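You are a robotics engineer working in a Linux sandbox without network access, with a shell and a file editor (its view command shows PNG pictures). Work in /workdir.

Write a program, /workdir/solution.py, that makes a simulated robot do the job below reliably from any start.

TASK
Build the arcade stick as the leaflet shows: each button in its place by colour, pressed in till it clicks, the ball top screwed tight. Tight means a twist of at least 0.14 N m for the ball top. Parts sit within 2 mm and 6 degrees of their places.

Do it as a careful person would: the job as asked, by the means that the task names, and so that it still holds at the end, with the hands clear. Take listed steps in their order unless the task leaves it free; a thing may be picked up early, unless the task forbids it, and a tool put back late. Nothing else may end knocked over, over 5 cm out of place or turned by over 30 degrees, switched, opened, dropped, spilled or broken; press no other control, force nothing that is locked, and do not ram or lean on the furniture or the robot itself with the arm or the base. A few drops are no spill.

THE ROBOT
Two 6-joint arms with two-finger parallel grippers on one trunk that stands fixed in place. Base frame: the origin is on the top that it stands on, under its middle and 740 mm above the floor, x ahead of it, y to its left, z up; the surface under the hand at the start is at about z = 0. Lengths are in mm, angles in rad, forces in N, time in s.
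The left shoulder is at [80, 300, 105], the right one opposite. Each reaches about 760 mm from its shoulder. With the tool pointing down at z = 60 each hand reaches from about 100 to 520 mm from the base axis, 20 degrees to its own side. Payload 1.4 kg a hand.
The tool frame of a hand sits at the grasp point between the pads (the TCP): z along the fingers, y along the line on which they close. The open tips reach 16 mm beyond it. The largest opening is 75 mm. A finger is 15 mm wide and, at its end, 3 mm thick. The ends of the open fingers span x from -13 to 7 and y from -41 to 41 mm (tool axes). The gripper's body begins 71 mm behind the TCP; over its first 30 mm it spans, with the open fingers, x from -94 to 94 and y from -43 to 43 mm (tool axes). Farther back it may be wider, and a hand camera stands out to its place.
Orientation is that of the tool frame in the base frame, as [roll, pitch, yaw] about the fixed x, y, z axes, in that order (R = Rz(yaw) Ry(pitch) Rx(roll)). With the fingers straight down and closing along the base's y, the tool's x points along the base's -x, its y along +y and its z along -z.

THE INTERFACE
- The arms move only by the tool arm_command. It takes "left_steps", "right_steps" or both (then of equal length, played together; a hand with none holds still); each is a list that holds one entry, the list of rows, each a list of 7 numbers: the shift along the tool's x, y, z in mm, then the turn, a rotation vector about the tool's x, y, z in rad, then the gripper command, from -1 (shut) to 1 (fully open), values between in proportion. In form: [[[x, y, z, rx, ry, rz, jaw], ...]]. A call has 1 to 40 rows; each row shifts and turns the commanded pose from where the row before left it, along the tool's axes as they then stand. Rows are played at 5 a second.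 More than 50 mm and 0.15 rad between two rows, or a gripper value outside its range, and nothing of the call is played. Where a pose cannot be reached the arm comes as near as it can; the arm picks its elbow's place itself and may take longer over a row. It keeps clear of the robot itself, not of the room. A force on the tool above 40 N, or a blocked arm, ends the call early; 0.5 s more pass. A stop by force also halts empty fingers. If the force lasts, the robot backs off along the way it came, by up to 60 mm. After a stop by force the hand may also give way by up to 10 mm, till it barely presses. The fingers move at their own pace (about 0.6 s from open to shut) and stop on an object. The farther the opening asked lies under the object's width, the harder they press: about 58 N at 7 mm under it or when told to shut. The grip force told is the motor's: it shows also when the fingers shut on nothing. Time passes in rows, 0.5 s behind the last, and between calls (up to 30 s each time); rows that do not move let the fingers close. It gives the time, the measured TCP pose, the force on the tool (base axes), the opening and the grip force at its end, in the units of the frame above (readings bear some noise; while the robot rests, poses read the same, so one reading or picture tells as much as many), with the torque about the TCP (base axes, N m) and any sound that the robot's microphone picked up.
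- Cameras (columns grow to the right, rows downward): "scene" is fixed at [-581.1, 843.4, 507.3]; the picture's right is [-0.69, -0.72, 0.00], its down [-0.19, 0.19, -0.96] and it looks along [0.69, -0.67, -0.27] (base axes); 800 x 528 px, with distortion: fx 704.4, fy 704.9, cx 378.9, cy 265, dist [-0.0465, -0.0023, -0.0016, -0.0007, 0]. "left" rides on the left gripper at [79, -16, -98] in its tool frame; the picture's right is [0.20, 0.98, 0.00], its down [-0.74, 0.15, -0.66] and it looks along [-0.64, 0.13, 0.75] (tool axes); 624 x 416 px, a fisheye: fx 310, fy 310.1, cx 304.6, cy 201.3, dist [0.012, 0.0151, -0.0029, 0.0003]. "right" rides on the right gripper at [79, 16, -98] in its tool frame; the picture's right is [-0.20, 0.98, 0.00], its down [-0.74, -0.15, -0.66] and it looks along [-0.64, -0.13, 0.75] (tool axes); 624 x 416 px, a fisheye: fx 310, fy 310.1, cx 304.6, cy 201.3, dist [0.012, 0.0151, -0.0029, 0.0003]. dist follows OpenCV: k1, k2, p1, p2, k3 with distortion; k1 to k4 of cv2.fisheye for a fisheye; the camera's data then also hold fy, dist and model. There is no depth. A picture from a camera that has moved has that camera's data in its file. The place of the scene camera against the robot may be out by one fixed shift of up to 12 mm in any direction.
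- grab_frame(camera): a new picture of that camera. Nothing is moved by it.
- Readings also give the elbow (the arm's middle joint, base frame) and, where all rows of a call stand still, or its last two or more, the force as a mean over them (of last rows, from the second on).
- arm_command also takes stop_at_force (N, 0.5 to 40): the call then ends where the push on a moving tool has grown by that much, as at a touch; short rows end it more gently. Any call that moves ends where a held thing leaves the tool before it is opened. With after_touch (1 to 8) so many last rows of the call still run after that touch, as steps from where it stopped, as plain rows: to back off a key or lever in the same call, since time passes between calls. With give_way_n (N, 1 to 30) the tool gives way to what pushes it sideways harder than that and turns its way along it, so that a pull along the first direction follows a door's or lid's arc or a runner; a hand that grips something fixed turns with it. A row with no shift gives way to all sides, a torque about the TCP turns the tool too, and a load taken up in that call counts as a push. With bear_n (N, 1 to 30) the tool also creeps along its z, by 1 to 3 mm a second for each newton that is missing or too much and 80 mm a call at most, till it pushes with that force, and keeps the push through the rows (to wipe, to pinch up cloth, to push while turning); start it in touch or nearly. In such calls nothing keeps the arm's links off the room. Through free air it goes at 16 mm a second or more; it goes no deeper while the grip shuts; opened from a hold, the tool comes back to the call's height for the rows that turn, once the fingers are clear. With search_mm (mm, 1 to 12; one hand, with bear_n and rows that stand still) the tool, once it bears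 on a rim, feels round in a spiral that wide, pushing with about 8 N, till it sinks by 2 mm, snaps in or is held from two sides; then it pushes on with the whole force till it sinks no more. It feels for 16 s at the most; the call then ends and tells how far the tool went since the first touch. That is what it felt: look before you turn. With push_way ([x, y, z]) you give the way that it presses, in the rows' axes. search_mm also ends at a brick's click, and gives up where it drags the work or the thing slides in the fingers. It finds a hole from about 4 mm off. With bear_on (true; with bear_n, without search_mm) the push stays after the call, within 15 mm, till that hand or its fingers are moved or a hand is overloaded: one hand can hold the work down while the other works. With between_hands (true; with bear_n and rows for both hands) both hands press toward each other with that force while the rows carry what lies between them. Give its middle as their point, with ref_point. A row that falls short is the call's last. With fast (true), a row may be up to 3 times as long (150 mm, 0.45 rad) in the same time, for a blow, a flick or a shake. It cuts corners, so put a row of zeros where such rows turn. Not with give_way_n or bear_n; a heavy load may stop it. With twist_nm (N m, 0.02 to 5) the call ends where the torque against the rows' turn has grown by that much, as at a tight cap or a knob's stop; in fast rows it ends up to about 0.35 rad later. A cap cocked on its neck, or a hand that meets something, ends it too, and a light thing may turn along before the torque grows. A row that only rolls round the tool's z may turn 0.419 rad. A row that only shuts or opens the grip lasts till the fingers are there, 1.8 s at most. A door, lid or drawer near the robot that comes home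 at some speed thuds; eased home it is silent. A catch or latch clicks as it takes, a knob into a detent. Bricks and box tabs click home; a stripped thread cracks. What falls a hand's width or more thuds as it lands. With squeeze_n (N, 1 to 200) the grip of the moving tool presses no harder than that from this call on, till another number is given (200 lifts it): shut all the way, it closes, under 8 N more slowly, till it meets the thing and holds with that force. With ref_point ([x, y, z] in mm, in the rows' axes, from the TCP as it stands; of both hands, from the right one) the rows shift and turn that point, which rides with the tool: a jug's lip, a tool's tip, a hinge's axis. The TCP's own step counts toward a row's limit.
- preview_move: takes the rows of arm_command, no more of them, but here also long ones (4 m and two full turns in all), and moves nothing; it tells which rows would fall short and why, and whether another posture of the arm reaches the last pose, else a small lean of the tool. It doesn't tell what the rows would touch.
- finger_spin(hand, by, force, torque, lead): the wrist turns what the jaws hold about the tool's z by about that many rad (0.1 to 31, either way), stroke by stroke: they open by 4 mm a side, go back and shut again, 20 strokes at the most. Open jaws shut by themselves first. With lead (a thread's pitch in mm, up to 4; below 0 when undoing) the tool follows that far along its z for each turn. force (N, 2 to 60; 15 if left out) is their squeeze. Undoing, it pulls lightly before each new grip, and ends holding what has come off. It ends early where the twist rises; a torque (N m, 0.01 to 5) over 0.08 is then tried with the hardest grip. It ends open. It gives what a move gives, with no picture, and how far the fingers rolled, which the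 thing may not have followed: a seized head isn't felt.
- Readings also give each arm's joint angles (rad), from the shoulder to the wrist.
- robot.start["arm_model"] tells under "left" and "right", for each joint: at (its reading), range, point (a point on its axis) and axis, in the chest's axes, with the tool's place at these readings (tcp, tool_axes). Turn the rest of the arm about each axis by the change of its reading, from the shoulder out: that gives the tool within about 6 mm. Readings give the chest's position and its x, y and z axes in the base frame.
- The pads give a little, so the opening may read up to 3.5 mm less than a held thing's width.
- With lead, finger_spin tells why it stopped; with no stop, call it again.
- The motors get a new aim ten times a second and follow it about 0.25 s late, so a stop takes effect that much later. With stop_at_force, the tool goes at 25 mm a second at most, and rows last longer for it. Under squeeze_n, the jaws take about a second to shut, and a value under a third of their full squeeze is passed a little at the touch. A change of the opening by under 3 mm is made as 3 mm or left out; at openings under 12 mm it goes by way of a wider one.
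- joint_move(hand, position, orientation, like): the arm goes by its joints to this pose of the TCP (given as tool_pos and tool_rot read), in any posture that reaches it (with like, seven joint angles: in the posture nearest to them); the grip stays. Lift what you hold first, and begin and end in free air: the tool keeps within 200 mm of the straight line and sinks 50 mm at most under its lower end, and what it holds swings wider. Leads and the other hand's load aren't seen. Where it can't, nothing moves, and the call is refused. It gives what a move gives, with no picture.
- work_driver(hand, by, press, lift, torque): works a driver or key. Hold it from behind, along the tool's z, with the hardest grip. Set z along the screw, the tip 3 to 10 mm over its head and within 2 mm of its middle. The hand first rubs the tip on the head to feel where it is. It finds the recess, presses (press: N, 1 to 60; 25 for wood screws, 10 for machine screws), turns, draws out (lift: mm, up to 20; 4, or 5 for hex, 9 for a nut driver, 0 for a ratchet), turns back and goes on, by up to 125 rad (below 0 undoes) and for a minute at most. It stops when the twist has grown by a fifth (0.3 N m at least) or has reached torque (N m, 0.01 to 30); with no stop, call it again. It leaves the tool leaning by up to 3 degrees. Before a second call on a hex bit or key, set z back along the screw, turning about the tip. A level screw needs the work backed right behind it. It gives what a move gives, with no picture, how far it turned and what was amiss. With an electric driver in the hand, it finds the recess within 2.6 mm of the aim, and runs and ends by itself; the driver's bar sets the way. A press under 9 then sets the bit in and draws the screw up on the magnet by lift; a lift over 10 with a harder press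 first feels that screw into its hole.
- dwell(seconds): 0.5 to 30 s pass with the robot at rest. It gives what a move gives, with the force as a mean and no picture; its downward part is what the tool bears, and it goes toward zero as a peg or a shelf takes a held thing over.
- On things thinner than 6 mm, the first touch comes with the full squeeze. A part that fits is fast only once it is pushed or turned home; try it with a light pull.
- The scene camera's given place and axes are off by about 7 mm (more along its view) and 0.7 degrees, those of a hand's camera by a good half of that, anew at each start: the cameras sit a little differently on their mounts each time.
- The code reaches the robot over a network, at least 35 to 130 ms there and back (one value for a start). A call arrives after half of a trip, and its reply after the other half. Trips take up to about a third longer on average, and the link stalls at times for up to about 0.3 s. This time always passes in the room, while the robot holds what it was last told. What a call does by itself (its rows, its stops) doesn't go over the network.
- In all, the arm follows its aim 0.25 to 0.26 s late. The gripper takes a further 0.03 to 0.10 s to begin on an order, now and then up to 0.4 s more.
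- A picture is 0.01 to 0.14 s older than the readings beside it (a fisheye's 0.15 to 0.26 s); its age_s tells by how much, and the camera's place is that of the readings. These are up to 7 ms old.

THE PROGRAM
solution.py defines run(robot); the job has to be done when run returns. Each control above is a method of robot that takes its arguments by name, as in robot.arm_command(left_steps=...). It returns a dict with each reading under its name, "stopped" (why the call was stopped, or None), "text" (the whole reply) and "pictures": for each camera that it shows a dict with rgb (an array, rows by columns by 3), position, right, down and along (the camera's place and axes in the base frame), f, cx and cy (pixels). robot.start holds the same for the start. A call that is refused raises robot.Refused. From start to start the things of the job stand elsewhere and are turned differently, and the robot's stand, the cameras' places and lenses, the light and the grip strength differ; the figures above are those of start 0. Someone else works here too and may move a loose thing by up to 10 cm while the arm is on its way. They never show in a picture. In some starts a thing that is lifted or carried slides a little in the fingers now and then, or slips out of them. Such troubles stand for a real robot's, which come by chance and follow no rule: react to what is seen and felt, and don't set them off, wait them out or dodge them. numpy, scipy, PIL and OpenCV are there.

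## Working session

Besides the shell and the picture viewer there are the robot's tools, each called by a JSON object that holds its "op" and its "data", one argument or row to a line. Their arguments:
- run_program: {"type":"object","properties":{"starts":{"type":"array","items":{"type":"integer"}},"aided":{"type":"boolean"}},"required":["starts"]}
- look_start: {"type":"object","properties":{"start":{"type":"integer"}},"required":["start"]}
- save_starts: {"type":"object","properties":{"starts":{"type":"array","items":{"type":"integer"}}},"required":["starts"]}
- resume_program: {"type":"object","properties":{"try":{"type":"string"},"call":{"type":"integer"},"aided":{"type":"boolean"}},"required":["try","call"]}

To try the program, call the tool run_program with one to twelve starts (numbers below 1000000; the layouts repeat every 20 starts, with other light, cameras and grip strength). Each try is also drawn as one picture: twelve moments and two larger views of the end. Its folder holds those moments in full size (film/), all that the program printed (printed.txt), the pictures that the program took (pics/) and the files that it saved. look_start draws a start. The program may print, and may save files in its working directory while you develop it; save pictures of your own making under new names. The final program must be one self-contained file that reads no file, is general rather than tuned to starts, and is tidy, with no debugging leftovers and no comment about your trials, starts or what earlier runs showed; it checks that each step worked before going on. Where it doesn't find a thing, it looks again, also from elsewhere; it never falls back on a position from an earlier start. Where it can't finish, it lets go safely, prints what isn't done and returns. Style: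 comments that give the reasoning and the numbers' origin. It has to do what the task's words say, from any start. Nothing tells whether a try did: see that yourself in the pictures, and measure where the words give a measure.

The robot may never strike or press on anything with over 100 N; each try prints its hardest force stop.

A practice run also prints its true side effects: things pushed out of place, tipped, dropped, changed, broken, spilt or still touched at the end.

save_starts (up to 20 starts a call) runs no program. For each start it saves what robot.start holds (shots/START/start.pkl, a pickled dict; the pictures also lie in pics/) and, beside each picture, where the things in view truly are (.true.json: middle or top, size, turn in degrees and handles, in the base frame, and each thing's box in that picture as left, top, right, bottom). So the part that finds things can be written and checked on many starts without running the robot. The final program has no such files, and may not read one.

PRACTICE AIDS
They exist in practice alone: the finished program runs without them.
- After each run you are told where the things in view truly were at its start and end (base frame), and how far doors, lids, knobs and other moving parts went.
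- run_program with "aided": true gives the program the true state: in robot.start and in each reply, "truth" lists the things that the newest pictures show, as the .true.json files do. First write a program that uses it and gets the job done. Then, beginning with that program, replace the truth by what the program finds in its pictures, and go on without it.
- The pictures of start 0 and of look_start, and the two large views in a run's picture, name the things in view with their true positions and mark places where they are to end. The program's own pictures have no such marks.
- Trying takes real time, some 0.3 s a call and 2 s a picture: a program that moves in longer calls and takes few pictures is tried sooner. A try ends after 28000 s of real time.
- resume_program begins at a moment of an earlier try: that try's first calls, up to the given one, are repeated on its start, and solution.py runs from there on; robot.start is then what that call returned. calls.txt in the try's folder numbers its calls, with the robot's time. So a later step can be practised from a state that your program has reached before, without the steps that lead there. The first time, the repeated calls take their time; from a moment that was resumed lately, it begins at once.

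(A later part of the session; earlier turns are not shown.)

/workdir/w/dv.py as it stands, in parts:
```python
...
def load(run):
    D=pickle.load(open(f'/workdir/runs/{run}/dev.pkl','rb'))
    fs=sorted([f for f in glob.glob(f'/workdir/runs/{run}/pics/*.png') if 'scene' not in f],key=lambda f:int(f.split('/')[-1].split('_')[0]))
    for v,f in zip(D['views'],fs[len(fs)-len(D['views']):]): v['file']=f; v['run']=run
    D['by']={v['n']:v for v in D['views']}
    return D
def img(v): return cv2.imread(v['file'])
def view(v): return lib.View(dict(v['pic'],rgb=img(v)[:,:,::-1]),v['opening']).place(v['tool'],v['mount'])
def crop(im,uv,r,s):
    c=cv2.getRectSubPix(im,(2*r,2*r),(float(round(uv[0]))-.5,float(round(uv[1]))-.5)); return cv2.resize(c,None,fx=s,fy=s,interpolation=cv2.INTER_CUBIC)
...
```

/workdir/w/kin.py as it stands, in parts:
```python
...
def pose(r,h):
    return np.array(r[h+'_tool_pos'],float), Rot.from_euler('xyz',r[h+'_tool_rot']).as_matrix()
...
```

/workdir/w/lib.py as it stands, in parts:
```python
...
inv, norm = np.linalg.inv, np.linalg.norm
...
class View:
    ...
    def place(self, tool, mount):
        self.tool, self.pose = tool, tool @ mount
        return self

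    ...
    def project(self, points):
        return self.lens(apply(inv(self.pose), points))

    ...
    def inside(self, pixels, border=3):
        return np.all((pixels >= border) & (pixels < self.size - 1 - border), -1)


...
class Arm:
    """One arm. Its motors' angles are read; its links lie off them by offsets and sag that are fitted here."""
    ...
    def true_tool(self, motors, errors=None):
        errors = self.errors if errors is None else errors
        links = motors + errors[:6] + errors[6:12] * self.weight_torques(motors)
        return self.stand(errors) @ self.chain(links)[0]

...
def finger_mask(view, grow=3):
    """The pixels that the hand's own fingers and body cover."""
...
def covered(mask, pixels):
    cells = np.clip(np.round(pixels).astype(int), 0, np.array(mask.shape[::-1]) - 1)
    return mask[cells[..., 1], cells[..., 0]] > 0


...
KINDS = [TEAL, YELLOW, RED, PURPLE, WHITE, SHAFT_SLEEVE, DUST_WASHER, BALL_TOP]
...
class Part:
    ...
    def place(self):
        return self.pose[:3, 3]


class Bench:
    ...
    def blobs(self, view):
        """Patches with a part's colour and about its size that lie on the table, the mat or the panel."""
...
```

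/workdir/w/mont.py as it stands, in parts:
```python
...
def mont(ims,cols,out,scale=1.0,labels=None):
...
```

```bash
cd /workdir && cat src/80_job.py; cat build.py; cat w/devhook.py; cat w/trace.py; cat w/sh.sh w/m.sh
```

```text
# --------------------------------------------------------------------------------------------------
# The job
# --------------------------------------------------------------------------------------------------
# A step's seat is where the part's foot first meets the case, in case axes.
Step = namedtuple("Step", "kind seat hole")
# As the leaflet lists them: the small buttons, the far row and the near row from the left, then the stick.
COLOURS = [WHITE, WHITE, TEAL, YELLOW, RED, PURPLE, RED, PURPLE, YELLOW, TEAL]
STEPS = ([Step(kind, HOLES[hole], hole) for hole, kind in enumerate(COLOURS)]
         + [Step(kind, SHAFT + SHAFT_HEIGHT * UP, None) for kind in (SHAFT_SLEEVE, DUST_WASHER, BALL_TOP)])

SURVEY = np.array([-1.3, -1.0, -0.7, -0.4, -0.1, 0.25])  # turns of the arm; each view overlaps the next by half
# Looks at the panel that vary every joint: x and y (to the arm's own side) in case axes, turn and pitch.
CALIBRATION = ((30, 190, -1.3, 0.4), (-60, 60, -1.5, 0.3), (-20, 60, -0.6, 0.2), (-90, 170, -0.3, 0.3),
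               (-60, 0, 0, 0.3), (-20, -60, 0.6, 0.45), (-150, 40, 1.0, 0.4), (-60, 60, 1.5, -0.1))
CAP_HEIGHT = 9.0                    # over the panel, of a button that has dropped into its hole
BALL_LOOSE, BALL_HOME = 49.0, 43.0  # height of the ball's middle over the panel at the thread's two ends
TRIES = 9                           # for a step; turning an upside-down button over takes three


class Job:
    def __init__(self, robot):
        self.robot, self.bench = robot, Bench()
        self.case = self.bench.case
        self.hands = [Hand(robot, name, self.bench) for name in ("left", "right")]
        self.hand = self.hands[0]  # the one at work

    def use(self, hand):
        if hand is not self.hand:
            self.hand.park()
        self.hand = hand
        return hand

    # ---- getting to know the arms and the bench

    def prepare(self):
        views, sightings = [], []

        def learn(hand, view):
            known = sum(sighting[0] is hand for sighting in sightings)
            fit = known and self.case.follow(view, self.case.pose) or known < 4 and self.case.search(view)
            if fit:
                seen = inv(fit.case) @ view.tool
                axes = np.kron(np.eye(2), seen[:3, :3])
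                sightings.append((hand, hand.aim, seen, axes.T @ inv(fit.knowledge + 1e-4 * np.eye(6)) @ axes))
                self.case.pose = fit.case if self.case.pose is None else self.case.pose
                calibrate(self.hands, self.case, sightings)

        for hand in self.hands:
            hand.find_mount(self.robot.start["pictures"][hand.name])
            hand.park()
        for hand in self.hands:
            for view in self.use(hand).survey(SURVEY):
                views.append((hand, hand.aim, view))
                learn(hand, view)
            if self.case.pose is None:
                raise Trouble("the case is not to be seen")
            for x, y, turn, pitch in CALIBRATION:
                place = self.case.pose[:3, 3] + [x, y * hand.side, 0]
                heading = np.arctan2(*(place - hand.base)[1::-1]) + turn * hand.side
                hand.settle(hand.true_tool(hand.lifted(frame(rot(heading * UP) @ rot(-pitch * Y) @ DOWNWARD, place))))
                learn(hand, hand.look())
        views = [view.place(hand.true_tool(motors), hand.mount) for hand, motors, view in views]
        self.bench.map_out(views)
        for view in views:
            self.bench.notice(view)

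    def candidates(self, kind):
        """The loose parts of a kind, each measured; those that a close look does not bear out are dropped."""
        for part in [part for part in self.bench.parts if part.kind is kind and not part.measured]:
            if not self.bench.measure(part) and norm(part.place - part.view.pose[:3, 3]) < 220:
                self.bench.parts.remove(part)
        return [part for part in self.bench.parts if part.kind is kind]

    def search(self, kind):
        """Look over the table for a part: with each arm, and again from between the first places."""
        for turns in (SURVEY, SURVEY - 0.15):
            for hand in sorted(self.hands, key=lambda hand: hand is not self.hand):
                for view in self.use(hand).survey(turns):
                    self.bench.notice(view)
                if any(part.sure for part in self.candidates(kind)):
                    return

    # ---- fetching

    def fetch(self, step):
        """Take up a part for the step. Returns whether it is held so that it can go straight to its seat."""
        kind, view = step.kind, None
        for attempt in range(10):
            if not self.candidates(kind):
                self.search(kind)
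            plans = [hand.plan(part, step.seat) for part in self.candidates(kind) for hand in self.hands]
            plan = min(plans, key=lambda plan: plan.cost + 20 * (not plan.part.sure), default=None)
            if plan is None or plan.tool is None:
                raise Trouble("none is to be seen where a hand can take it")
            hand, part, hover = self.use(plan.hand), plan.part, withdrawn(plan.tool, HOVER)
            hand.failed.append(plan.tool)
            if part.view is view and hand.alike(hover, hand.tool, 2.5 + attempt / 3, 0.15):
                break
            hand.jaw = 2 * kind.shape.radius + SPARE_OPENING
            hand.travel(hover)
            hand.failed.pop()
            view = hand.look()
            part.view, part.doubt, part.measured = view, np.inf, False
            self.bench.notice(view)
        else:
            raise Trouble("it is never where it was last seen")
        hand.slide(plan.tool, 8)
        part.view = hand.look()
        self.bench.measure(part, 8)
        self.bench.parts.remove(part)
        hand.grip(kind, inv(plan.tool) @ part.pose)
        hand.slide(shifted(plan.tool, HOVER * UP))
        hand.check_grip()
        hand.failed.pop()
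        return plan.direct

    def set_down(self, step):
        """Put the held part on a free place, as upright as can be and handy for the arm nearest its seat."""
        hand, shape = self.hand, self.hand.kind.shape
        nearest = min(self.hands, key=lambda other: norm(other.base - apply(self.case.pose, step.seat)))
        spots = self.bench.spots
        space = np.minimum(self.bench.clearance(spots), self.bench.headroom(spots + 55 * UP))
        awkward = sum(weight * ((norm((spots - other.base)[:, :2], axis=1) - 310) / 100) ** 2
                      for weight, other in ((1, nearest), (0.3, hand))) + np.maximum(50 - space, 0) / 3
        options = []
        for k in np.argsort(awkward)[:30]:
            for tilt in (0, 0.2, -0.2, 1.4, -1.4, 1.8, -1.8):  # from these it settles standing or lying
                lean = frame(rot(tilt * Y))
                middle = frame(place=spots[k] + shape.foot_depth(lean[:3, 2]) * UP)
                tools = above_floor(middle @ TURNS @ lean @ inv(hand.held), hand.opening, spots[k, 2] + 1)
                cost = hand.rate(tools, hand.opening + SPARE_OPENING, None, HOVER) + awkward[k] + 6 * abs(tilt)
                options.append((cost.min(), tools[cost.argmin()]))
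        cost, tool = min(options, key=lambda option: option[0])
        if cost == np.inf:
            raise Trouble("there is no place to set it down")
        hand.travel(withdrawn(tool, HOVER))
        hand.slide(tool, 6)
        hand.release(SPARE_OPENING)
        hand.slide(withdrawn(tool, HOVER))
        self.bench.notice(hand.look())

    # ---- fitting

    def insert(self, step):
        """Put the held part into its hole or onto the shaft, and let go of it there."""
        hand, kind = self.hand, step.kind
        cost, tool = hand.placing(kind, hand.held, step.seat)
        if cost == np.inf:
            raise Trouble("held as it is, it cannot be brought to its place")
        hand.travel(shifted(tool, 11 * UP))
        if kind is BALL_TOP:
            hand.offer(step.seat, 4.5, 1.2, 1.5)
            hand.release(12)
            return
        hand.offer(step.seat, 6, 3.5, 2.2)
        hand.slide(shifted(hand.tool, (-5 if step.hole is not None else -3) * UP), 2.5)
        hand.release(7)
        hand.slide(shifted(hand.tool, 18 * UP))

    def in_place(self, step):
        """Whether the step's part is seen in its hole or down on the shaft."""
        hand = self.over(step.seat + 25 * UP, 50)
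        view = hand.look()
        case = hand.find_case(view)
        if step.kind is BALL_TOP:
            return self.ball_height(view, case) is not None
        if step.hole is not None:
            cap = view.project(apply(case, step.seat + (CAP_HEIGHT - 2) * UP + 7 * circle(24)))
            return np.mean(covered(step.kind.mask(view), cap)) > 0.5
        pose = inv(view.tool) @ case @ frame(place=SHAFT + 0.4 * UP - step.kind.shape.foot)
        return outline_fit(view, step.kind, pose, [0.5] * 3 + [0.01] * 3, (3, 2, 2)).share > 0.6

    def over(self, spot, opening):
        """Bring the fingertips of the hand that is best placed for it to a spot in case axes."""
        options = []
        for hand in self.hands:
            place = apply(self.case.pose @ hand.case_error, spot)
            tools = frame(place=place) @ HOLDS[HOLDS[:, 2, 2] < -0.7] @ frame(place=-TIP)
            cost = hand.rate(tools, opening, place, 8) + 0.1 * ~hand.alike(tools, hand.tool, 60, 0.15)
            options.append((cost.min() + 0.3 * (hand is not self.hand), hand, tools[cost.argmin()]))
        _, hand, tool = min(options, key=lambda option: option[0])
        self.use(hand).jaw = opening
        hand.travel(tool)
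        return hand

    def press(self, step):
        """Press a button home with the shut fingertips, a little farther at a time, till it is heard to snap."""
        spot = step.seat + (CAP_HEIGHT + 8) * UP
        hand = self.over(spot, 0)
        miss = apply(hand.find_case(hand.look()), spot) - apply(hand.tool, TIP)
        if norm(miss[:2]) > 2:
            hand.settle(shifted(hand.tool, miss))
            miss = np.zeros(3)
        top, snaps, idle = shifted(hand.tool, miss), hand.snaps, hand.reading("wrist_force")[2]
        for depth in range(16, 44, 4):  # the arm is a spring of 1 to 2.5 N a mm; a button takes 6 to 24 N
            hand.slide(shifted(top, -depth * UP), 4)
            if hand.snaps > snaps or hand.reading("wrist_force")[2] - idle > 28:
                break
        hand.slide(top)
        if hand.snaps == snaps:
            raise Trouble("no click was heard")

    def ball_height(self, view, case):
        """The height over the panel at which the ball's middle is seen on the shaft, or None."""
        pose = inv(view.tool) @ case @ frame(place=SHAFT + (BALL_LOOSE + BALL_HOME) / 2 * UP)
        fit = outline_fit(view, BALL_TOP, pose, [0.1, 0.1, 5, 0.01, 0.01, 0.01], (14, 10, 6, 4, 3, 2, 2))
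        return (inv(case) @ view.pose @ fit.pose)[2, 3] if fit.share > 0.4 else None

    def screw(self, step):
        """Screw the ball down, stroke by stroke, with a grip so light that it slips before the thread strips."""
        options = [(*hand.placing(BALL_TOP, inv(PITCHES[k] @ frame(place=BALL.overlap * UP - TIP)), step.seat), hand)
                   for hand in self.hands for k in range(25, 31)]
        _, tool, hand = min(options, key=lambda option: option[0])
        self.use(hand).jaw = 2 * BALL.radius + SPARE_OPENING
        hand.travel(shifted(tool, 10 * UP))
        grasp = frame(tool[:3, :3]) @ frame(place=BALL.overlap * UP - TIP)
        twists, squeeze = [], 12
        for stroke in range(70):
            if stroke % 6 == 0:
                view = hand.look()
                case = hand.find_case(view)
                height = self.ball_height(view, case)
                if height is None:
                    raise Trouble("the ball has left the shaft")
                middle = frame(place=apply(case, SHAFT + (height - 2) * UP))
                arc = [middle @ frame(rot(turn * UP)) @ grasp for turn in np.linspace(0.9, -0.9, 16)]
                arc = [tool for tool in arc if hand.room(shifted(tool, 3 * UP)) > 0.02]
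                if not stroke:
                    hand.settle(middle @ grasp)
            back = [hand.motors_for(tool) for tool in arc[len(arc) // (1 if stroke else 2) - 1::-1]]
            hand.play(hand.spaced(back, 45))
            hand.set_jaw(0, squeeze)
            hand.play([hand.motors_for(tool) for tool in arc])
            twists.append(hand.reading("moment")[2])
            hand.set_jaw(2 * BALL.radius + 12)
            rise = twists[-1] - np.median(twists)
            if squeeze > 12 and rise > 0.2:
                return
            squeeze = 22 if rise > 0.09 else 12
        raise Trouble("the ball does not get tight")

    def recover(self, step):
        """After a trouble: put down what is still held, and look over the table again."""
        hand = self.hand
        if hand.kind and hand.opening > 3:
            self.set_down(step)
        else:
            hand.kind = hand.held = None
            for view in hand.survey(SURVEY):
                self.bench.notice(view)

    def do(self, step):
        doubtful = False
        for _ in range(TRIES):
            try:
                if not (doubtful and self.in_place(step)):
                    doubtful = False
                    if not self.fetch(step):
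                        self.set_down(step)
                        continue
                    doubtful = True
                    self.insert(step)
                    if step.kind is not BALL_TOP and not self.in_place(step):
                        raise Trouble("it is not seen in its place")
                if step.hole is not None:
                    self.case.filled.add(step.hole)
                    self.press(step)
                elif step.kind is BALL_TOP:
                    self.screw(step)
                return
            except (Trouble, self.robot.Refused) as trouble:
                print(f"{step.kind.name}: {trouble}")
                self.recover(step)
        raise Trouble("too many tries")


def run(robot):
    job, left = Job(robot), list(STEPS)
    try:
        job.prepare()
        while left:
            job.do(left[0])
            left.pop(0)
    except (Trouble, robot.Refused) as trouble:
        print(f"Stopped: {trouble}. Not done: {', '.join(step.kind.name for step in left)}.")
    job.hand.park()
import glob,sys
src='\n\n'.join(open(f).read() for f in sorted(glob.glob('/workdir/src/[0-9]*.py')))
open('/workdir/w/lib.py','w').write(src)
if len(sys.argv)>1:
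    extra='' if sys.argv[1]=='final' else '\n\n'+open('/workdir/w/devhook.py').read()+''.join('\n\n'+open(f'/workdir/w/{a}.py').read() for a in sys.argv[1:])
    open('/workdir/solution.py','w').write(src+extra)
# ---- development only
import pickle as _pk, time as _tm, builtins as _bi, traceback as _tb
np.set_printoptions(precision=2,suppress=True,linewidth=200)
_LOGF=open('dev.txt','w'); _T0=_tm.time(); _N=[0]; _VIEWS=[]
def log(*a):
    _bi.print(f'[{_N[0]} {_tm.time()-_T0:.0f}s]',*a,file=_LOGF,flush=True)
class Spy:
    def __init__(s,r): s.r=r; s.start=r.start; s.Refused=r.Refused; s.truth=r.start.get('truth'); s.pic=None; s.calls=[]; s.loud=False; s.tag='prep'
    def __getattr__(s,n):
        def f(**k):
            r=getattr(s.r,n)(**k); _N[0]+=1
            if r.get('truth'): s.truth=r['truth']
            if n=='grab_frame': s.pic=r['pictures'][k['camera']]
            else:
                s.calls.append((_N[0],n,k,{a:b for a,b in r.items() if a not in('pictures','truth')}))
                extra=[l for l in r['text'].split('\n') if not l.startswith(('left_','right_','time','chest','head','left joints','right joints'))]
                h='left' if 'left_steps' in k or k.get('hand')=='left' else 'right'
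                if extra or r.get('stopped') or s.loud: log('   >',n,{a:b for a,b in k.items() if 'steps' not in a},r.get(h+'_tool_pos'),'F',r.get(h+'_wrist_force'),'M',r.get(h+'_moment'),'w',r.get(h+'_gripper_width'),r.get(h+'_grasp_force'),extra,r.get('stopped') or '')
            return r
        return f
_look=Arm.look
def _look2(self,*a,**k):
    v=_look(self,*a,**k); v.n=_N[0]
    _VIEWS.append(dict(n=_N[0],h=self.name,pic={a:b for a,b in self.robot.pic.items() if a!='rgb'},tool=v.tool,mount=self.mount,opening=v.opening,truth=self.robot.truth,motors=self.aim.copy(),errors=self.errors.copy(),where=[f.name for f in _tb.extract_stack()[-5:-1]],tag=getattr(self.robot,'tag',None)))
    return v
Arm.look=_look2
def dev_save(robot,**k): _pk.dump(dict(views=_VIEWS,calls=robot.calls,start={a:b for a,b in robot.start.items() if a!='pictures'},**k),open('dev.pkl','wb'))
def _truth(robot,name,p):
    T=robot.truth or []
    for t in T:
        if 'case' in t['name']: robot.tcase=frame(rot(np.radians(t['yaw']+90)*UP),[t['centre'][0],t['centre'][1],56])
    c=robot.__dict__.get('tcase')
    L=[t for t in T if name in t['name']]
    if c is None or not L: return None,None
    t=min(L,key=lambda t:norm(apply(inv(c),t['centre'])-p))
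    return apply(inv(c),t['centre']),t
def _wrap(cls,name,after=None,before=None):
    f=getattr(cls,name)
    def g(self,*a,**k):
        if before: before(self,*a,**k)
        try: r=f(self,*a,**k)
        except Trouble as e:
            if not hasattr(e,'told'): e.told=1; log('TROUBLE in',name,e)
            raise
        if after: after(self,r,*a,**k)
        return r
    setattr(cls,name,g)
_J=[]; _REC=[]
def _r(v,n=1): return np.round(v,n).tolist()
def _hp(h,T):
    q=h.motors_for(T); return f"{h.name[0].upper()} {_r(T[:3,3],0)} pitch {np.arcsin(-T[2,0]):.2f} roll {np.arcsin(T[2,1]):.2f} j6 {q[5]:.1f} slack {h.slack(q):.2f}"
def _ax(T): a=unit(np.r_[-T[:2,0],0]); return np.array([a,np.cross(UP,a),UP])
_wrap(Job,'__init__',lambda s,r,*a:_J.append(s))
def _prep(s,r):
    log('case',_r(s.case.pose[:3,3]),'leaflet',_r(apply(inv(s.case.pose),s.bench.leaflet[:3,3])),_r(np.degrees(s.bench.leaflet[1,0])),'true',_truth(s.robot,'leaflet',UP)[0],'clutter',len(s.bench.clutter),'spots',len(s.bench.spots))
    for h in s.hands: log(h.name,_r(h.errors[:12]*1000,0),_r(h.errors[12:15]),_r(h.errors[15:17]*1000,0))
    log('parts',len(s.bench.parts),[(p.kind.name[:6],*_r(p.place[:2],0)) for p in s.bench.parts])
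_wrap(Job,'prepare',_prep)
def _do(s,step): s.robot.tag=(step.kind.name,step.hole); log('=====',step.kind.name,step.hole,'t',s.hand.reply.get('time'))
_wrap(Job,'do',before=_do)
_Sinit=Sighting.__init__
def _S2(s,*a,**k): _Sinit(s,*a,**k); Sighting.last=s
Sighting.__init__=_S2
def _meas(s,r,part,*a,**k):
    v=part.view; C=s.case.pose; p=apply(inv(C),part.place); rb=_J[0].robot; keep=rb.truth
    rec=[x for x in _VIEWS if x['n']==v.n][0]; rb.truth=rec['truth']; t,T=_truth(rb,part.kind.name,p); rb.truth=keep; g=Sighting.last
    _REC.append(dict(what='measure',n=v.n,kind=part.kind.name,pose=part.pose,raw=g.pose,floor=part.floor,case=C,tool=v.tool,true=t,tilt=T and T['tilt'],sure=r))
    log(f' meas v{v.n} d{norm(part.place-v.pose[:3,3]):.0f}',r,f'{g.score:.0f} {g.share:.2f}',_r(part.place,0),f'tilt {np.degrees(angle_between(g.pose[:3,2],UP)):.0f}/{T and T["tilt"]}','err',t is not None and _r(_ax(v.tool)@(p-t)))
_wrap(Bench,'measure',_meas)
_wrap(Hand,'travel',before=lambda s,T:log(' travel',_hp(s,T)))
_wrap(Hand,'grip',lambda s,r,*a:log(' grip',s.opening,_r(s.held[:3,3]),_r(s.held[:3,2],2),'F',_r(s.reading('wrist_force'))))
_wrap(Job,'fetch',lambda s,r,*a:r or log(' NOT DIRECT'))
_wrap(Job,'in_place',lambda s,r,step:log(' in_place',r,_truth(s.robot,step.kind.name,step.seat)[0]))
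_wrap(Job,'press',lambda s,r,step:log(' pressed'))
for _n in ('set_down','insert','screw','recover'): _wrap(Job,_n,before=lambda s,*a,_n=_n:log(' ',_n))
_wrap(Job,'search',before=lambda s,*a:log(' SEARCH'))
_of=outline_fit
def outline_fit(*a,**k):
    f=_of(*a,**k); outline_fit.last=f; return f
def _loc(s,r):
    C,P=r; t,T=_truth(s.robot,s.kind.name,P[:3,3]); f=outline_fit.last; B=_ax(inv(C)@s.tool)
    seat=min([x.seat for x in STEPS],key=lambda x:norm((x-P[:3,3])[:2]))
    _REC.append(dict(what='locate',n=_VIEWS[-1]['n'],kind=s.kind.name,taken=s.taken,held=s.held,case=C,part=P,true=t,tilt=T and T['tilt'],filled=set(s.bench.case.filled)))
    log(f'  loc {f.share:.2f} foot',_r(B@(apply(P,s.kind.shape.foot)-seat)),'slid',_r(step_between(s.taken,s.held)[:3]),f'tilt {np.degrees(angle_between(P[:3,2],UP)):.0f}/{T and T["tilt"]}','err',t is not None and _r(B@(P[:3,3]-t)),'Fz',s.reading('wrist_force')[2])
_wrap(Hand,'locate',_loc)
_wrap(Job,'ball_height',lambda s,r,*a:log('  ball',r and round(r,1),round(outline_fit.last.share,2),_truth(s.robot,'ball',SHAFT)[0],'Mz',[c[3][s.hand.name+'_moment'][2] for c,d in zip(s.robot.calls[-25:],s.robot.calls[-26:]) if d[2].get('squeeze_n',200)<100]))
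_run=run
def run(robot):
    robot=Spy(robot)
    try: _run(robot)
    except Exception: log(_tb.format_exc()); print(_tb.format_exc()[-400:])
    log('END',_J[0].hand.reply.get('time'))
    dev_save(robot,case=_J[0].case.pose,rec=_REC,errors={h.name:h.errors for h in _J[0].hands})
# sh.sh RUN FROM-pattern NLINES
sed -n "/${2:-case}/,\$p" /workdir/runs/$1/dev.txt | sed "s/^\[\([0-9]*\) [0-9]*s\]/\1/; s/np.float64//g; s/  */ /g; s/\.0\([],]\)/\1/g; s/, / /g; s/-0\([] ]\)/0\1/g" | cut -c1-${W:-170} | head -${3:-40}
export OMP_NUM_THREADS=1 OPENBLAS_NUM_THREADS=1
cd /workdir/w; timeout 550 python3 mock.py "$@" 2>&1 | tail -${N:-8}
```

```bash
cd /workdir && ls runs; W=190 sh w/sh.sh 011_start6 "===== shaft" 70
```

```text
002_start1
003_start1
004_start1
004_start13
004_start4
005_start0
005_start13
005_start15
006_start0
006_start10
006_start13
007_start1
007_start13
008_start1
008_start13
009_start1
009_start2
010_start0
010_start13
010_start14
010_start6
011_start0
011_start13
011_start14
011_start6
m0
m1
m6
368 ===== shaft sleeve None t 585.6
368 meas v12 d372 True 52 0.93 [204 357 12] tilt 3/0 err [-1 0.7 -0.5]
368 meas v37 d436 True 32 0.72 [546 -114 1] tilt 89/0 err [-568.4 -121.3 -12.2]
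368 meas v92 d475 True 24 0.64 [518 174 17] tilt 91/0 err [2.2 -363.1 4.4]
368 meas v205 d221 True 16 0.65 [280 -209 18] tilt 86/0 err [528.2 -214.5 4.8]
368 travel L [202 353 56] pitch 0.30 roll 0.00 j6 0.7 slack 0.55
370 meas v370 d154 True 47 0.88 [202 359 13] tilt 1/0 err [2.4 2.4 -0.1]
370 travel L [200 355 56] pitch 0.30 roll 0.00 j6 0.7 slack 0.55
372 meas v372 d154 True 45 0.86 [203 358 13] tilt 1/0 err [2 1.7 -0.1]
374 meas v374 d127 True 48 0.89 [201 354 16] tilt 4/0 err [-2.4 0.8 3]
375 grip 11.7 [2.3 0 8] [-0.3 0 -0.96] F [-0.3 -0.3 0]
376 insert
376 travel L [347 173 123] pitch 0.30 roll 0.00 j6 -0.1 slack 0.53
378 loc 0.31 foot [-1.7 2.3 11.9] slid [0 -0.2 0.4] tilt 0/0 err [-3.3 -0.8 2.4] Fz 0.1
380 loc 0.63 foot [1.3 0.3 7.7] slid [0 -0.5 1.7] tilt 0/1 err [-2.7 -0.8 3.2] Fz -0.7
382 loc 0.58 foot [-0.8 -0.4 3.7] slid [0 -0.5 1.7] tilt 0/0 err [-3 -0.5 3.2] Fz 0.8
384 loc 0.67 foot [0.1 -0.3 4.8] slid [0 -0.5 1.5] tilt 0/1 err [-3.1 -0.8 3.3] Fz 0.8
386 loc 0.77 foot [2.5 -0.1 1.4] slid [0 -0.2 1.1] tilt 2/5 err [-3.2 -0.8 1.9] Fz 16.9
388 loc 0.63 foot [1.3 -0.1 4] slid [0 -0.2 1.1] tilt 1/7 err [-1.9 -0.7 1.4] Fz -1.4
390 loc 0.80 foot [-4.3 -0.3 5.1] slid [0 -0.2 1.2] tilt 1/8 err [-2.8 -0.6 1.6] Fz 0.5
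392 loc 0.67 foot [-3.2 0.3 5] slid [0 -0.2 1.2] tilt 0/7 err [-2.8 -0.7 1.5] Fz -1.0
394 loc 0.63 foot [-2.7 -0.2 5.9] slid [0 -0.2 1.2] tilt 0/7 err [-2.7 -0.2 1.4] Fz 1.0
396 loc 0.73 foot [-0.9 0.1 -5.6] slid [0 -0.2 1.2] tilt 0/7 err [-1.8 -0.4 1.9] Fz 0.4
399 travel L [340 177 129] pitch 0.30 roll 0.00 j6 -0.1 slack 0.51
401 in_place True [-4. 88. 13.]
401 ===== dust washer None t 630.1
401 meas v321 d162 False 11 0.47 [523 185 1] tilt 30/0 err [206.3 219.2 -11.2]
401 meas v370 d144 True 75 0.87 [246 308 13] tilt 1/0 err [1.4 2.4 0.6]
401 travel L [241 307 55] pitch 0.20 roll 0.00 j6 0.2 slack 0.62
403 meas v403 d155 True 82 0.92 [247 307 13] tilt 0/0 err [0.1 1.4 0.7]
405 meas v405 d133 True 75 0.87 [248 306 12] tilt 1/0 err [0.8 0.5 0.2]
406 grip 34.3 [-3 0 12.1] [-0.2 0 -0.98] F [-0.4 0.2 1.1]
407 insert
407 travel L [343 176 113] pitch 0.20 roll 0.00 j6 -0.1 slack 0.45
409 loc 0.57 foot [-0.4 -0.7 15.4] slid [0 -0.4 2.4] tilt 0/0 err [-3.2 0 2.2] Fz 1.1
411 loc 0.55 foot [-1.5 0.7 5.3] slid [0 0.4 2.9] tilt 0/1 err [-3.3 -0.2 3.1] Fz 0.3
413 loc 0.49 foot [0.5 -0.2 5.6] slid [0 -0.1 2.7] tilt 0/0 err [-3.1 0 2.4] Fz 1.7
415 loc 0.53 foot [0.8 -1.3 -6.5] slid [0 -0.6 2.5] tilt 0/0 err [-3.3 -0.2 2.3] Fz 6.8
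418 travel L [342 177 130] pitch 0.30 roll 0.00 j6 -0.1 slack 0.50
420 in_place False [-3. 87. 23.]
420 recover
433 travel L [342 177 129] pitch 0.30 roll 0.00 j6 -0.1 slack 0.50
435 in_place False [-3. 87. 23.]
435 SEARCH
461 meas v461 d393 False 0 0.00 [135 -425 1] tilt 24/43 err [-623 -114.9 -78.2]
487 travel R [127 -427 44] pitch 0.60 roll 0.00 j6 1.7 slack 0.32
489 SEARCH
490 > arm_command {} [111.6 -444.6 191.7] F [-0.3 0 1.2] M [-0.06 -0.02 -0.01] w 53.0 0.0 ['the right forearm leant on something up to 36 N' 'stops so far: 1' 'stopped in row 12 (right hand)
490 TROUBLE in search the right arm stopped: stopped in row 12 (right hand): the arm was blocked (forearm on something outside); the commanded pose is now the measured one
490 recover
491 > arm_command {} [111.6 -444.7 191.5] F [-0.4 1.2 0.4] M [0.01 0 -0.03] w 0.0 39.8 ['right hand out of reach approached as far as the arm can: row 1 (row 1: joint 4 at its end (1 is at t
491 TROUBLE in recover the right arm stopped: out of reach
492 > arm_command {} [111.6 -444.7 191.5] F [0.4 2.1 0.3] M [0.05 -0.01 -0.01] w 0.0 39.9 ['right hand out of reach approached as far as the arm can: row 1 (row 1: joint 4 at its end (1 is a
492 Traceback (most recent call last):
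 File "solution.py" line 1556 in run
 try: _run(robot)
 ~~~~^^^^^^^
 File "solution.py" line 1462 in run
 job.hand.park()
 ~~~~~~~~~~~~~^^
 File "solution.py" line 1095 in park
 self.play(self.spaced([*self.fold() self.folded(0.5 * self.side)]))
 ~~~~~~~~~^^^^^^^^^^^^^^^^^^^^^^^^^^^^^^^^^^^^^^^^^^^^^^^^^^^^^^^^^^^
 File "solution.py" line 344 in play
 raise Trouble(f"the {self.name} arm stopped: {self.reply['stopped'] or 'out of reach'}")
<run_path>.Trouble: the right arm stopped: out of reach

492 END 765.1
```

```bash
cd /workdir && cat w/dv.py w/mont.py w/cam.py; wc -l w/mock.py; ls shots; python3 -c "
import json
d=json.load(open('shots/0/pics/000_scene.true.json')) if __import__('os').path.exists('shots/0/pics/000_scene.true.json') else None
print(d if d is None else [ (t['name'],t.get('centre'),t.get('size')) for t in (d if isinstance(d,list) else d['things'])])"
```

```text
import pickle,cv2,numpy as np,glob
from mont import mont
import lib
np.set_printoptions(precision=2,suppress=True,linewidth=200)
def load(run):
    D=pickle.load(open(f'/workdir/runs/{run}/dev.pkl','rb'))
    fs=sorted([f for f in glob.glob(f'/workdir/runs/{run}/pics/*.png') if 'scene' not in f],key=lambda f:int(f.split('/')[-1].split('_')[0]))
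    for v,f in zip(D['views'],fs[len(fs)-len(D['views']):]): v['file']=f; v['run']=run
    D['by']={v['n']:v for v in D['views']}
    return D
def img(v): return cv2.imread(v['file'])
def view(v): return lib.View(dict(v['pic'],rgb=img(v)[:,:,::-1]),v['opening']).place(v['tool'],v['mount'])
def crop(im,uv,r,s):
    c=cv2.getRectSubPix(im,(2*r,2*r),(float(round(uv[0]))-.5,float(round(uv[1]))-.5)); return cv2.resize(c,None,fx=s,fy=s,interpolation=cv2.INTER_CUBIC)
def draw(im,V,shape,pose,c0,r,s,col=(0,255,0)):
    pts=shape.contour(lib.inv(pose)[:3,3])[0]; uv=V.lens(lib.apply(pose,pts))
    for q in (uv-np.round(c0)+r+.5)*s-.5: cv2.circle(im,(int(round(q[0])),int(round(q[1]))),1 if s>2 else 0,col,-1)
import sys, cv2, numpy as np
def mont(ims,cols,out,scale=1.0,labels=None):
    L=[]
    h=max(i.shape[0] for i in ims); w=max(i.shape[1] for i in ims)
    for k,i in enumerate(ims):
        if i.ndim==2: i=cv2.cvtColor(i,cv2.COLOR_GRAY2BGR)
        c=np.zeros((h,w,3),np.uint8); c[:i.shape[0],:i.shape[1]]=i
        if scale!=1: c=cv2.resize(c,None,fx=scale,fy=scale,interpolation=cv2.INTER_CUBIC if scale>1 else cv2.INTER_AREA)
        if labels: cv2.putText(c,str(labels[k]),(3,14),0,0.5,(255,0,255),1)
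        L.append(c)
    while len(L)%cols: L.append(L[0]*0)
    cv2.imwrite(out,np.vstack([np.hstack(L[i:i+cols]) for i in range(0,len(L),cols)]))
if __name__=='__main__':
    cols=int(sys.argv[1]); sc=float(sys.argv[2]); fs=sys.argv[3:]
    mont([cv2.imread(f) for f in fs],cols,'/workdir/w/a.png',sc,[f.split('/')[-1] for f in fs])
import numpy as np, cv2, pickle, json
def camR(p): return np.array([p['right'],p['down'],p['along']],float)
def proj(p,X):
    X=np.asarray(X,float); c=(X-np.array(p['position']))@camR(p).T
    return projc(p,c)
def projc(p,c):
    d=np.array(p['dist'])
    if p['model']=='fisheye':
        r=np.hypot(c[...,0],c[...,1]); th=np.arctan2(r,c[...,2]); t2=th*th
        td=th*(1+t2*(d[0]+t2*(d[1]+t2*(d[2]+t2*d[3]))))
        s=td/np.maximum(r,1e-9); x=c[...,0]*s; y=c[...,1]*s
    else:
        a=c[...,0]/c[...,2]; b=c[...,1]/c[...,2]; r2=a*a+b*b
        k=1+r2*(d[0]+r2*(d[1]+r2*d[4]))
        x=a*k+2*d[2]*a*b+d[3]*(r2+2*a*a); y=b*k+d[2]*(r2+2*b*b)+2*d[3]*a*b
    return np.stack([p['f']*x+p['cx'],p['fy']*y+p['cy']],-1)
def start(s): return pickle.load(open(f'/workdir/shots/{s}/start.pkl','rb'))
def truth(s):
    T={}
    for c in ['scene','left','right']:
        for t in json.load(open(f'/workdir/shots/{s}/pics/000_{c}.true.json'))['things']:
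            T[(t['name'],tuple(t['centre']))]=t
    return list(T.values())
def warp(p,O,U,V,w,h):
    u,v=np.meshgrid(np.arange(w),np.arange(h))
    X=np.array(O,float)+u[...,None]*np.array(U,float)+v[...,None]*np.array(V,float)
    m=proj(p,X).astype(np.float32)
    return cv2.remap(np.ascontiguousarray(p['rgb']),m[...,0],m[...,1],cv2.INTER_CUBIC)
112 w/mock.py
0
1
10
11
12
13
14
15
16
17
18
19
2
3
4
5
6
7
8
9
[('dust washer', [245.0, 206.0, 12.0], [38.0, 38.0, 2.0]), ('teal button', [497.0, 108.0, 19.0], [32.0, 32.0, 32.0]), ('yellow button', [379.0, -302.0, 20.0], [32.0, 32.0, 32.0]), ('red button', [320.0, 256.0, 20.0], [32.0, 32.0, 32.0]), ('purple button', [305.0, -204.0, 20.0], [32.0, 32.0, 32.0]), ('red button', [451.0, -229.0, 20.0], [32.0, 32.0, 32.0]), ('purple button', [488.0, 242.0, 20.0], [32.0, 32.0, 32.0]), ('yellow button', [240.0, -348.0, 18.0], [32.0, 32.0, 32.0]), ('teal button', [403.0, 187.0, 20.0], [32.0, 32.0, 32.0]), ('small white button', [388.0, 244.0, 20.0], [26.0, 26.0, 32.0]), ('small white button', [547.0, -372.0, 16.0], [26.0, 26.0, 32.0]), ('ball top', [370.0, -204.0, 21.0], [34.0, 34.0, 34.0]), ('microfibre cloth', [335.0, 462.0, 15.0], None), ('arcade stick case', [350.0, -14.0, 48.0], [290.0, 190.0, 87.0]), ('arcade kit mat', [350.0, -14.0, 7.0], [640.0, 280.0, 13.0]), ('arcade stick leaflet', [625.0, -14.0, 133.0], [420.0, 193.0, 265.0])]
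```

```bash
cd /workdir && python3 - <<'E'
import pickle,numpy as np
for r in ('011_start6','011_start13'):
    D=pickle.load(open(f'runs/{r}/dev.pkl','rb'))
    for c in D['calls']:
        if c[3].get('stopped'):
            print(r,c[0],c[3]['text'][:900])
            break
E
ls runs/011_start6 runs/011_start6/film; python3 w/mont.py 2 0.9 shots/6/pics/000_scene.png shots/13/pics/000_scene.png $(ls runs/011_start6/film/* | tail -1) $(ls runs/011_start13/film/* | tail -1)
```

```text
011_start6 490 time: 762.9
left_tool_pos: [312.5, 438.2, 254.6]
left_tool_rot: [3.135, 0.393, -2.649]
left_wrist_force: [0.5, 0.4, 0.7]
left_moment: [-0.03, -0.01, 0.01]
left_gripper_width: 0.0
left_grasp_force: 26.9
left_joint angles: [-0.497, -0.01, 0.0, 1.307, 1.454, 1.576, -0.005]
left_elbow: [75.0, 308.1, 369.0]
right_tool_pos: [111.6, -444.6, 191.7]
right_tool_rot: [3.077, 0.408, 2.803]
right_wrist_force: [-0.3, 0.0, 1.2]
right_moment: [-0.06, -0.02, -0.01]
right_gripper_width: 53.0
right_grasp_force: 0.0
right_joint angles: [-1.408, -0.461, 0.0, 1.894, 1.564, 1.182, -1.056]
right_elbow: [43.8, -204.1, 341.8]
right joints allow a turn about the tool's z of: [0.0, 0.0]
the right forearm leant on something, up to 36 N
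chest position: [-0.2, -0.1, 105.0]
chest axes: [[1.0, -0.0001, 0.0], [0.0001, 1.0, -0.0001], [0.0, 0.0001, 1.0]]
stops so far: 1
stopped in row 12 (right hand): the arm was blocked (
011_start13 377 time: 555.2
left_tool_pos: [315.2, 442.1, 254.1]
left_tool_rot: [3.129, 0.393, -2.656]
left_wrist_force: [-1.1, 0.5, -0.7]
left_moment: [0.0, 0.01, -0.03]
left_gripper_width: 0.0
left_grasp_force: 46.5
left_joint angles: [-0.503, 0.003, 0.0, 1.293, 1.45, 1.576, -0.014]
left_elbow: [78.0, 310.0, 368.9]
right_tool_pos: [418.5, -524.5, 83.4]
right_tool_rot: [3.131, 0.403, 2.658]
right_wrist_force: [2.4, 0.1, 0.5]
right_moment: [0.05, 0.04, -0.01]
right_gripper_width: 26.9
right_grasp_force: 0.0
right_joint angles: [-0.569, 0.384, 0.0, 1.538, 0.819, 1.527, -0.077]
right_elbow: [160.1, -364.0, 350.1]
right joints allow a turn about the tool's z of: [2.094, -1.92]
the right forearm leant on something, up to 20 N
chest position: [0.0, 0.0, 105.1]
chest axes: [[1.0, 0.0, 0.0], [0.0, 1.0, 0.0], [0.0, 0.0, 1.0]]
stops so far: 1
stopped in row 3 (right hand): the arm was blocked (forearm on somethi
runs/011_start6:
calls.txt
dev.pkl
dev.txt
film
film.png
pics
printed.txt
solution.py

runs/011_start6/film:
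00_0s.png
01_26s.png
02_73s.png
03_99s.png
04_133s.png
05_191s.png
06_239s.png
07_337s.png
08_417s.png
09_522s.png
10_722s.png
11_765s.png
```

View /workdir/w/a.png

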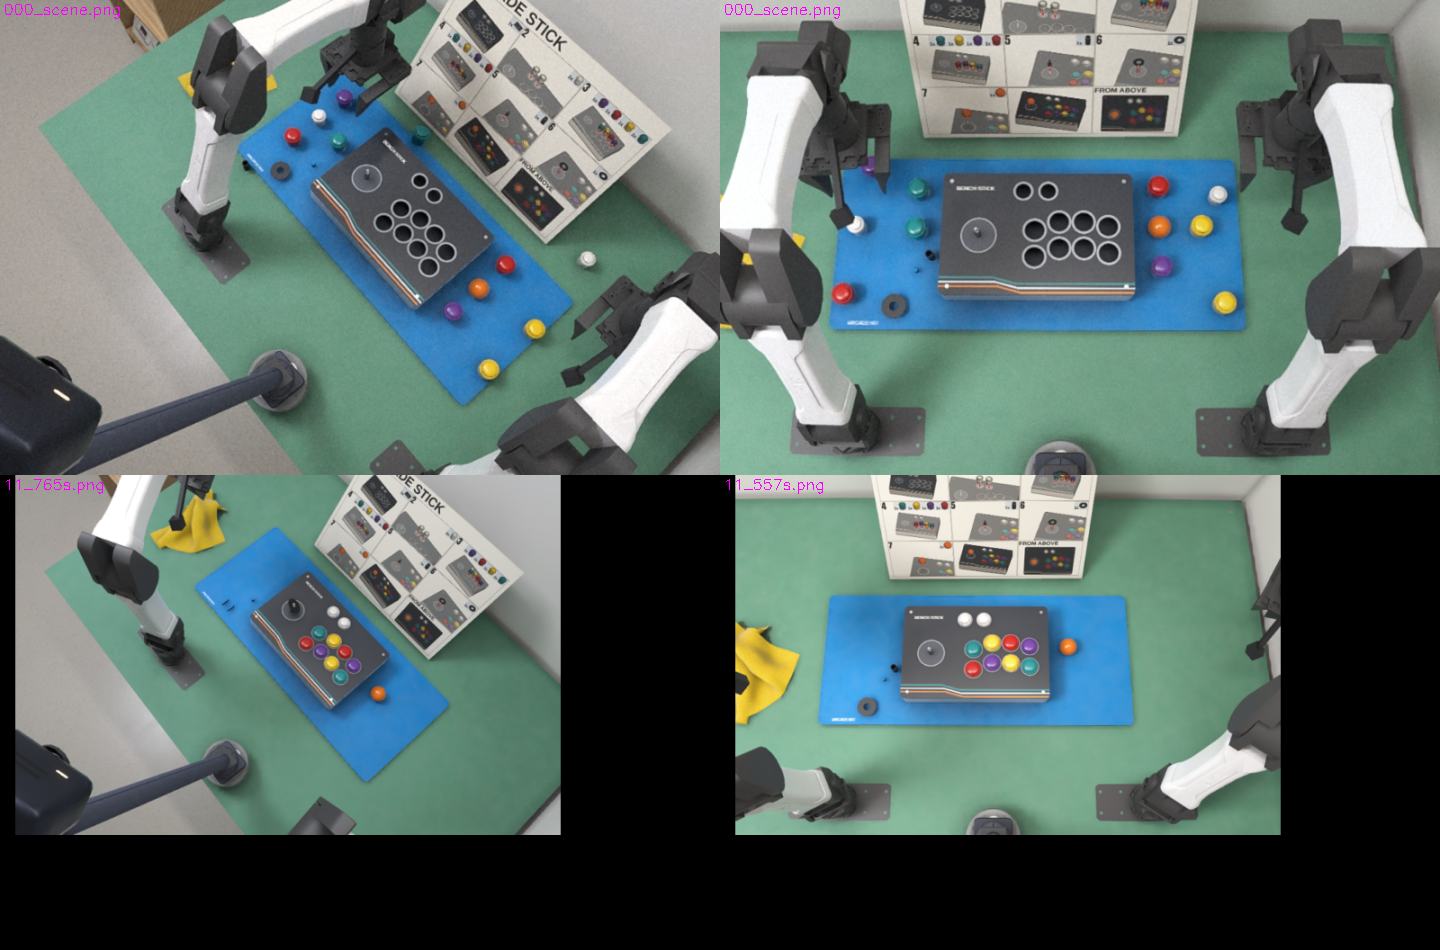

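```bash
cd /workdir/w && cat > blobstat.py <<'E'
import sys,pickle
from dv import *
from lib import *
rows=[]
for run in sys.argv[1:]:
    D=load(run); B=Bench(); B.case.pose=D['case']
    class R: start=D['start']
    arms={h:Arm(R,h) for h in('left','right')}
    for h in arms: arms[h].errors=D['errors'][h]
    for v in D['views']:
        if 'locate' in v['where']: continue
        V=view(v); V.place(arms[v['h']].true_tool(v['motors']),v['mount'])
        B.case.filled=set(range(10))
        bl=list(B.blobs(V))
        for b in bl:
            T=[t for t in v['truth'] if b.kind.name in t['name']]
            d=min([norm((np.array(t['centre'])-b.place)[:2]) for t in T]+[999])
            uv=V.project(b.place); dist=norm(b.place-V.pose[:3,3]); r=b.kind.shape.radius*V.focal[0]/dist
            if b.kind.coloured and d<25: continue
            rows.append(dict(run=run,n=v['n'],kind=b.kind.name,d=d,place=b.place,dist=dist,crop=crop(img(v),uv,int(2.5*r+6),1),uv=uv,r=r,what='blob'))
        for t in v['truth']:
            for K in KINDS:
                if K.name in t['name'] and t['centre'][2]<35:
                    c=np.array(t['centre']); uv=V.project(c); dist=norm(c-V.pose[:3,3]); r=K.shape.radius*V.focal[0]/dist
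                    if dist<420 and V.inside(uv,r+8) and not covered(finger_mask(V,int(r)),uv) and not any(b.kind is K and norm((c-b.place)[:2])<25 for b in bl):
                        rows.append(dict(run=run,n=v['n'],kind=K.name,d=0,place=c,dist=dist,crop=crop(img(v),uv,int(2.5*r+6),1),uv=uv,r=r,what='miss'))
pickle.dump(rows,open('blobs.pkl','wb'))
from collections import Counter
print(sorted(Counter((r['kind'],r['what'],r['d']<25) for r in rows).items()))
E
python3 ../build.py; time python3 blobstat.py 011_start0 011_start6 011_start13 011_start14
cat > blobshow.py <<'E'
import sys,pickle,cv2
from mont import mont
rows=pickle.load(open('blobs.pkl','rb'))
L=[r for r in rows if eval(sys.argv[1])]
L=L[::max(1,-(-len(L)//int(sys.argv[2])))]
mont([cv2.resize(r['crop'],(100,100),interpolation=cv2.INTER_CUBIC) for r in L],14,'a.png',1,[f"{r['run'][9:]}:{r['n']}{r['kind'][0]}" for r in L]); print(len(L))
E
python3 blobshow.py "r['what']=='blob' and r['d']>=25" 112
```

```text
[(('ball top', 'miss', True), 47), (('dust washer', 'blob', np.False_), 50), (('dust washer', 'blob', np.True_), 120), (('dust washer', 'miss', True), 37), (('purple button', 'blob', np.False_), 1), (('purple button', 'miss', True), 44), (('red button', 'blob', np.False_), 3), (('red button', 'miss', True), 49), (('shaft sleeve', 'blob', np.False_), 166), (('shaft sleeve', 'blob', np.True_), 125), (('shaft sleeve', 'miss', True), 34), (('teal button', 'blob', np.False_), 1), (('teal button', 'miss', True), 71), (('white button', 'blob', np.False_), 37), (('white button', 'blob', np.True_), 80), (('white button', 'miss', True), 8), (('yellow button', 'miss', True), 1)]
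86
real	0m35.776s
user	0m35.926s
sys	0m0.852s
```

View /workdir/w/a.png

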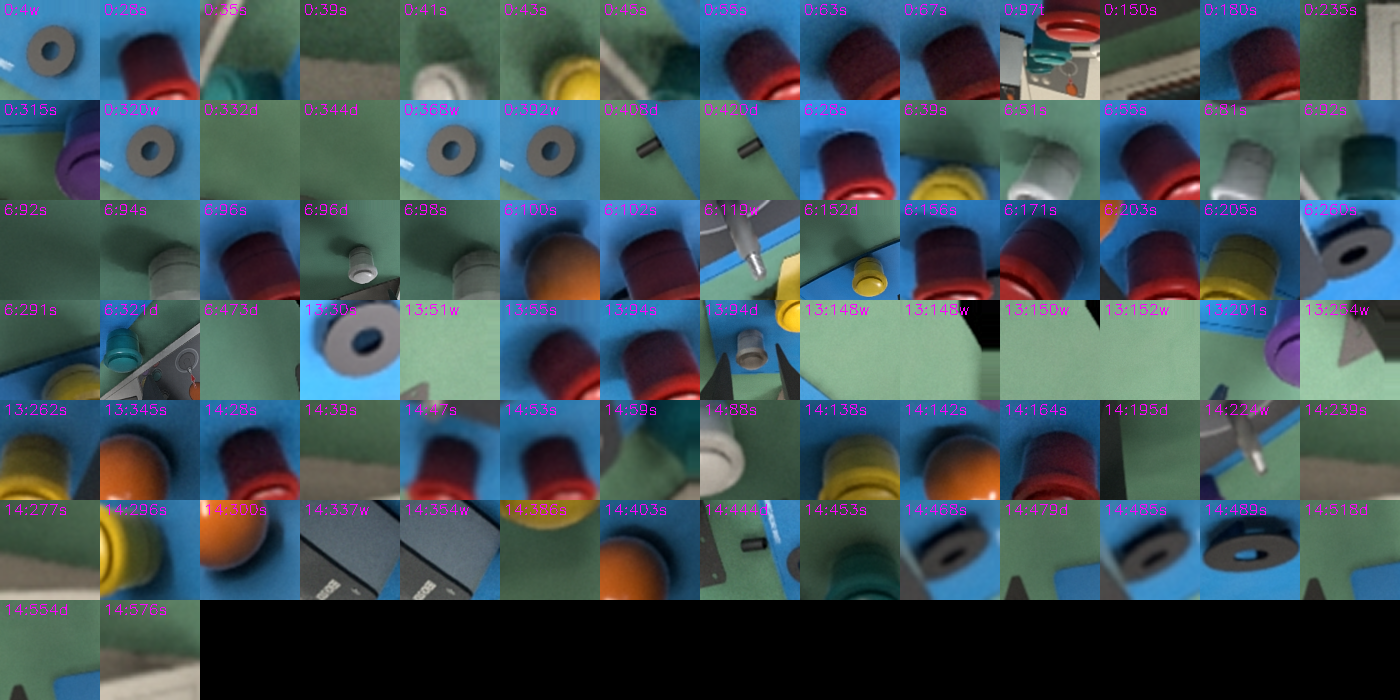

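```bash
cd /workdir/w && python3 blobshow.py "r['what']=='miss' and r['kind'][0] in 'sdw'" 56 && cp a.png b.png && python3 blobshow.py "r['what']=='miss' and r['kind'][0] not in 'sdw'" 56 && python3 -c "
import cv2,numpy as np
cv2.imwrite('a.png',np.vstack([cv2.imread('b.png'),cv2.imread('a.png')]))"
python3 - <<'E'
import pickle,numpy as np,cv2
rows=pickle.load(open('/workdir/w/blobs.pkl','rb'))
for k in ('shaft sleeve','white button'):
  for run in ('011_start0','011_start6','011_start13','011_start14'):
    L=[]
    for r in rows:
        if r['kind']==k and r['run']==run and r['what']=='blob' and r['d']<12:
            c=r['crop']; n=len(c)//2; h=max(int(r['r']*.5),1); L.append(np.median(c[n-h:n+h,n-h:n+h].reshape(-1,3),0)[::-1])
    if L: L=np.array(L); print(k,run,len(L),np.percentile(L[:,1],[0,50,100]),np.round(np.percentile(L[:,0]/L[:,1],[0,50,100]),2),np.round(np.percentile(L[:,2]/L[:,1],[0,50,100]),2))
E
```

```text
40
53
shaft sleeve 011_start0 53 [29.  61.  76.5] [0.88 1.01 1.05] [0.83 0.95 0.96]
shaft sleeve 011_start6 13 [ 6.  28.5 42.5] [0.64 0.72 0.88] [1.03 1.15 1.29]
shaft sleeve 011_start13 6 [13.  13.5 28. ] [0.68 0.85 1.03] [1.11 1.23 1.46]
shaft sleeve 011_start14 38 [24.5 54.  65. ] [0.8  0.97 1.03] [0.88 1.   1.04]
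white button 011_start0 13 [110. 190. 248.] [0.98 1.03 1.04] [0.91 0.93 0.96]
white button 011_start6 17 [111. 150. 255.] [0.94 0.99 1.  ] [0.96 1.   1.03]
white button 011_start13 16 [175. 224. 255.] [1.   1.02 1.07] [0.93 1.   1.  ]
white button 011_start14 9 [147. 195. 240.] [0.97 1.   1.04] [0.93 0.97 0.98]
```

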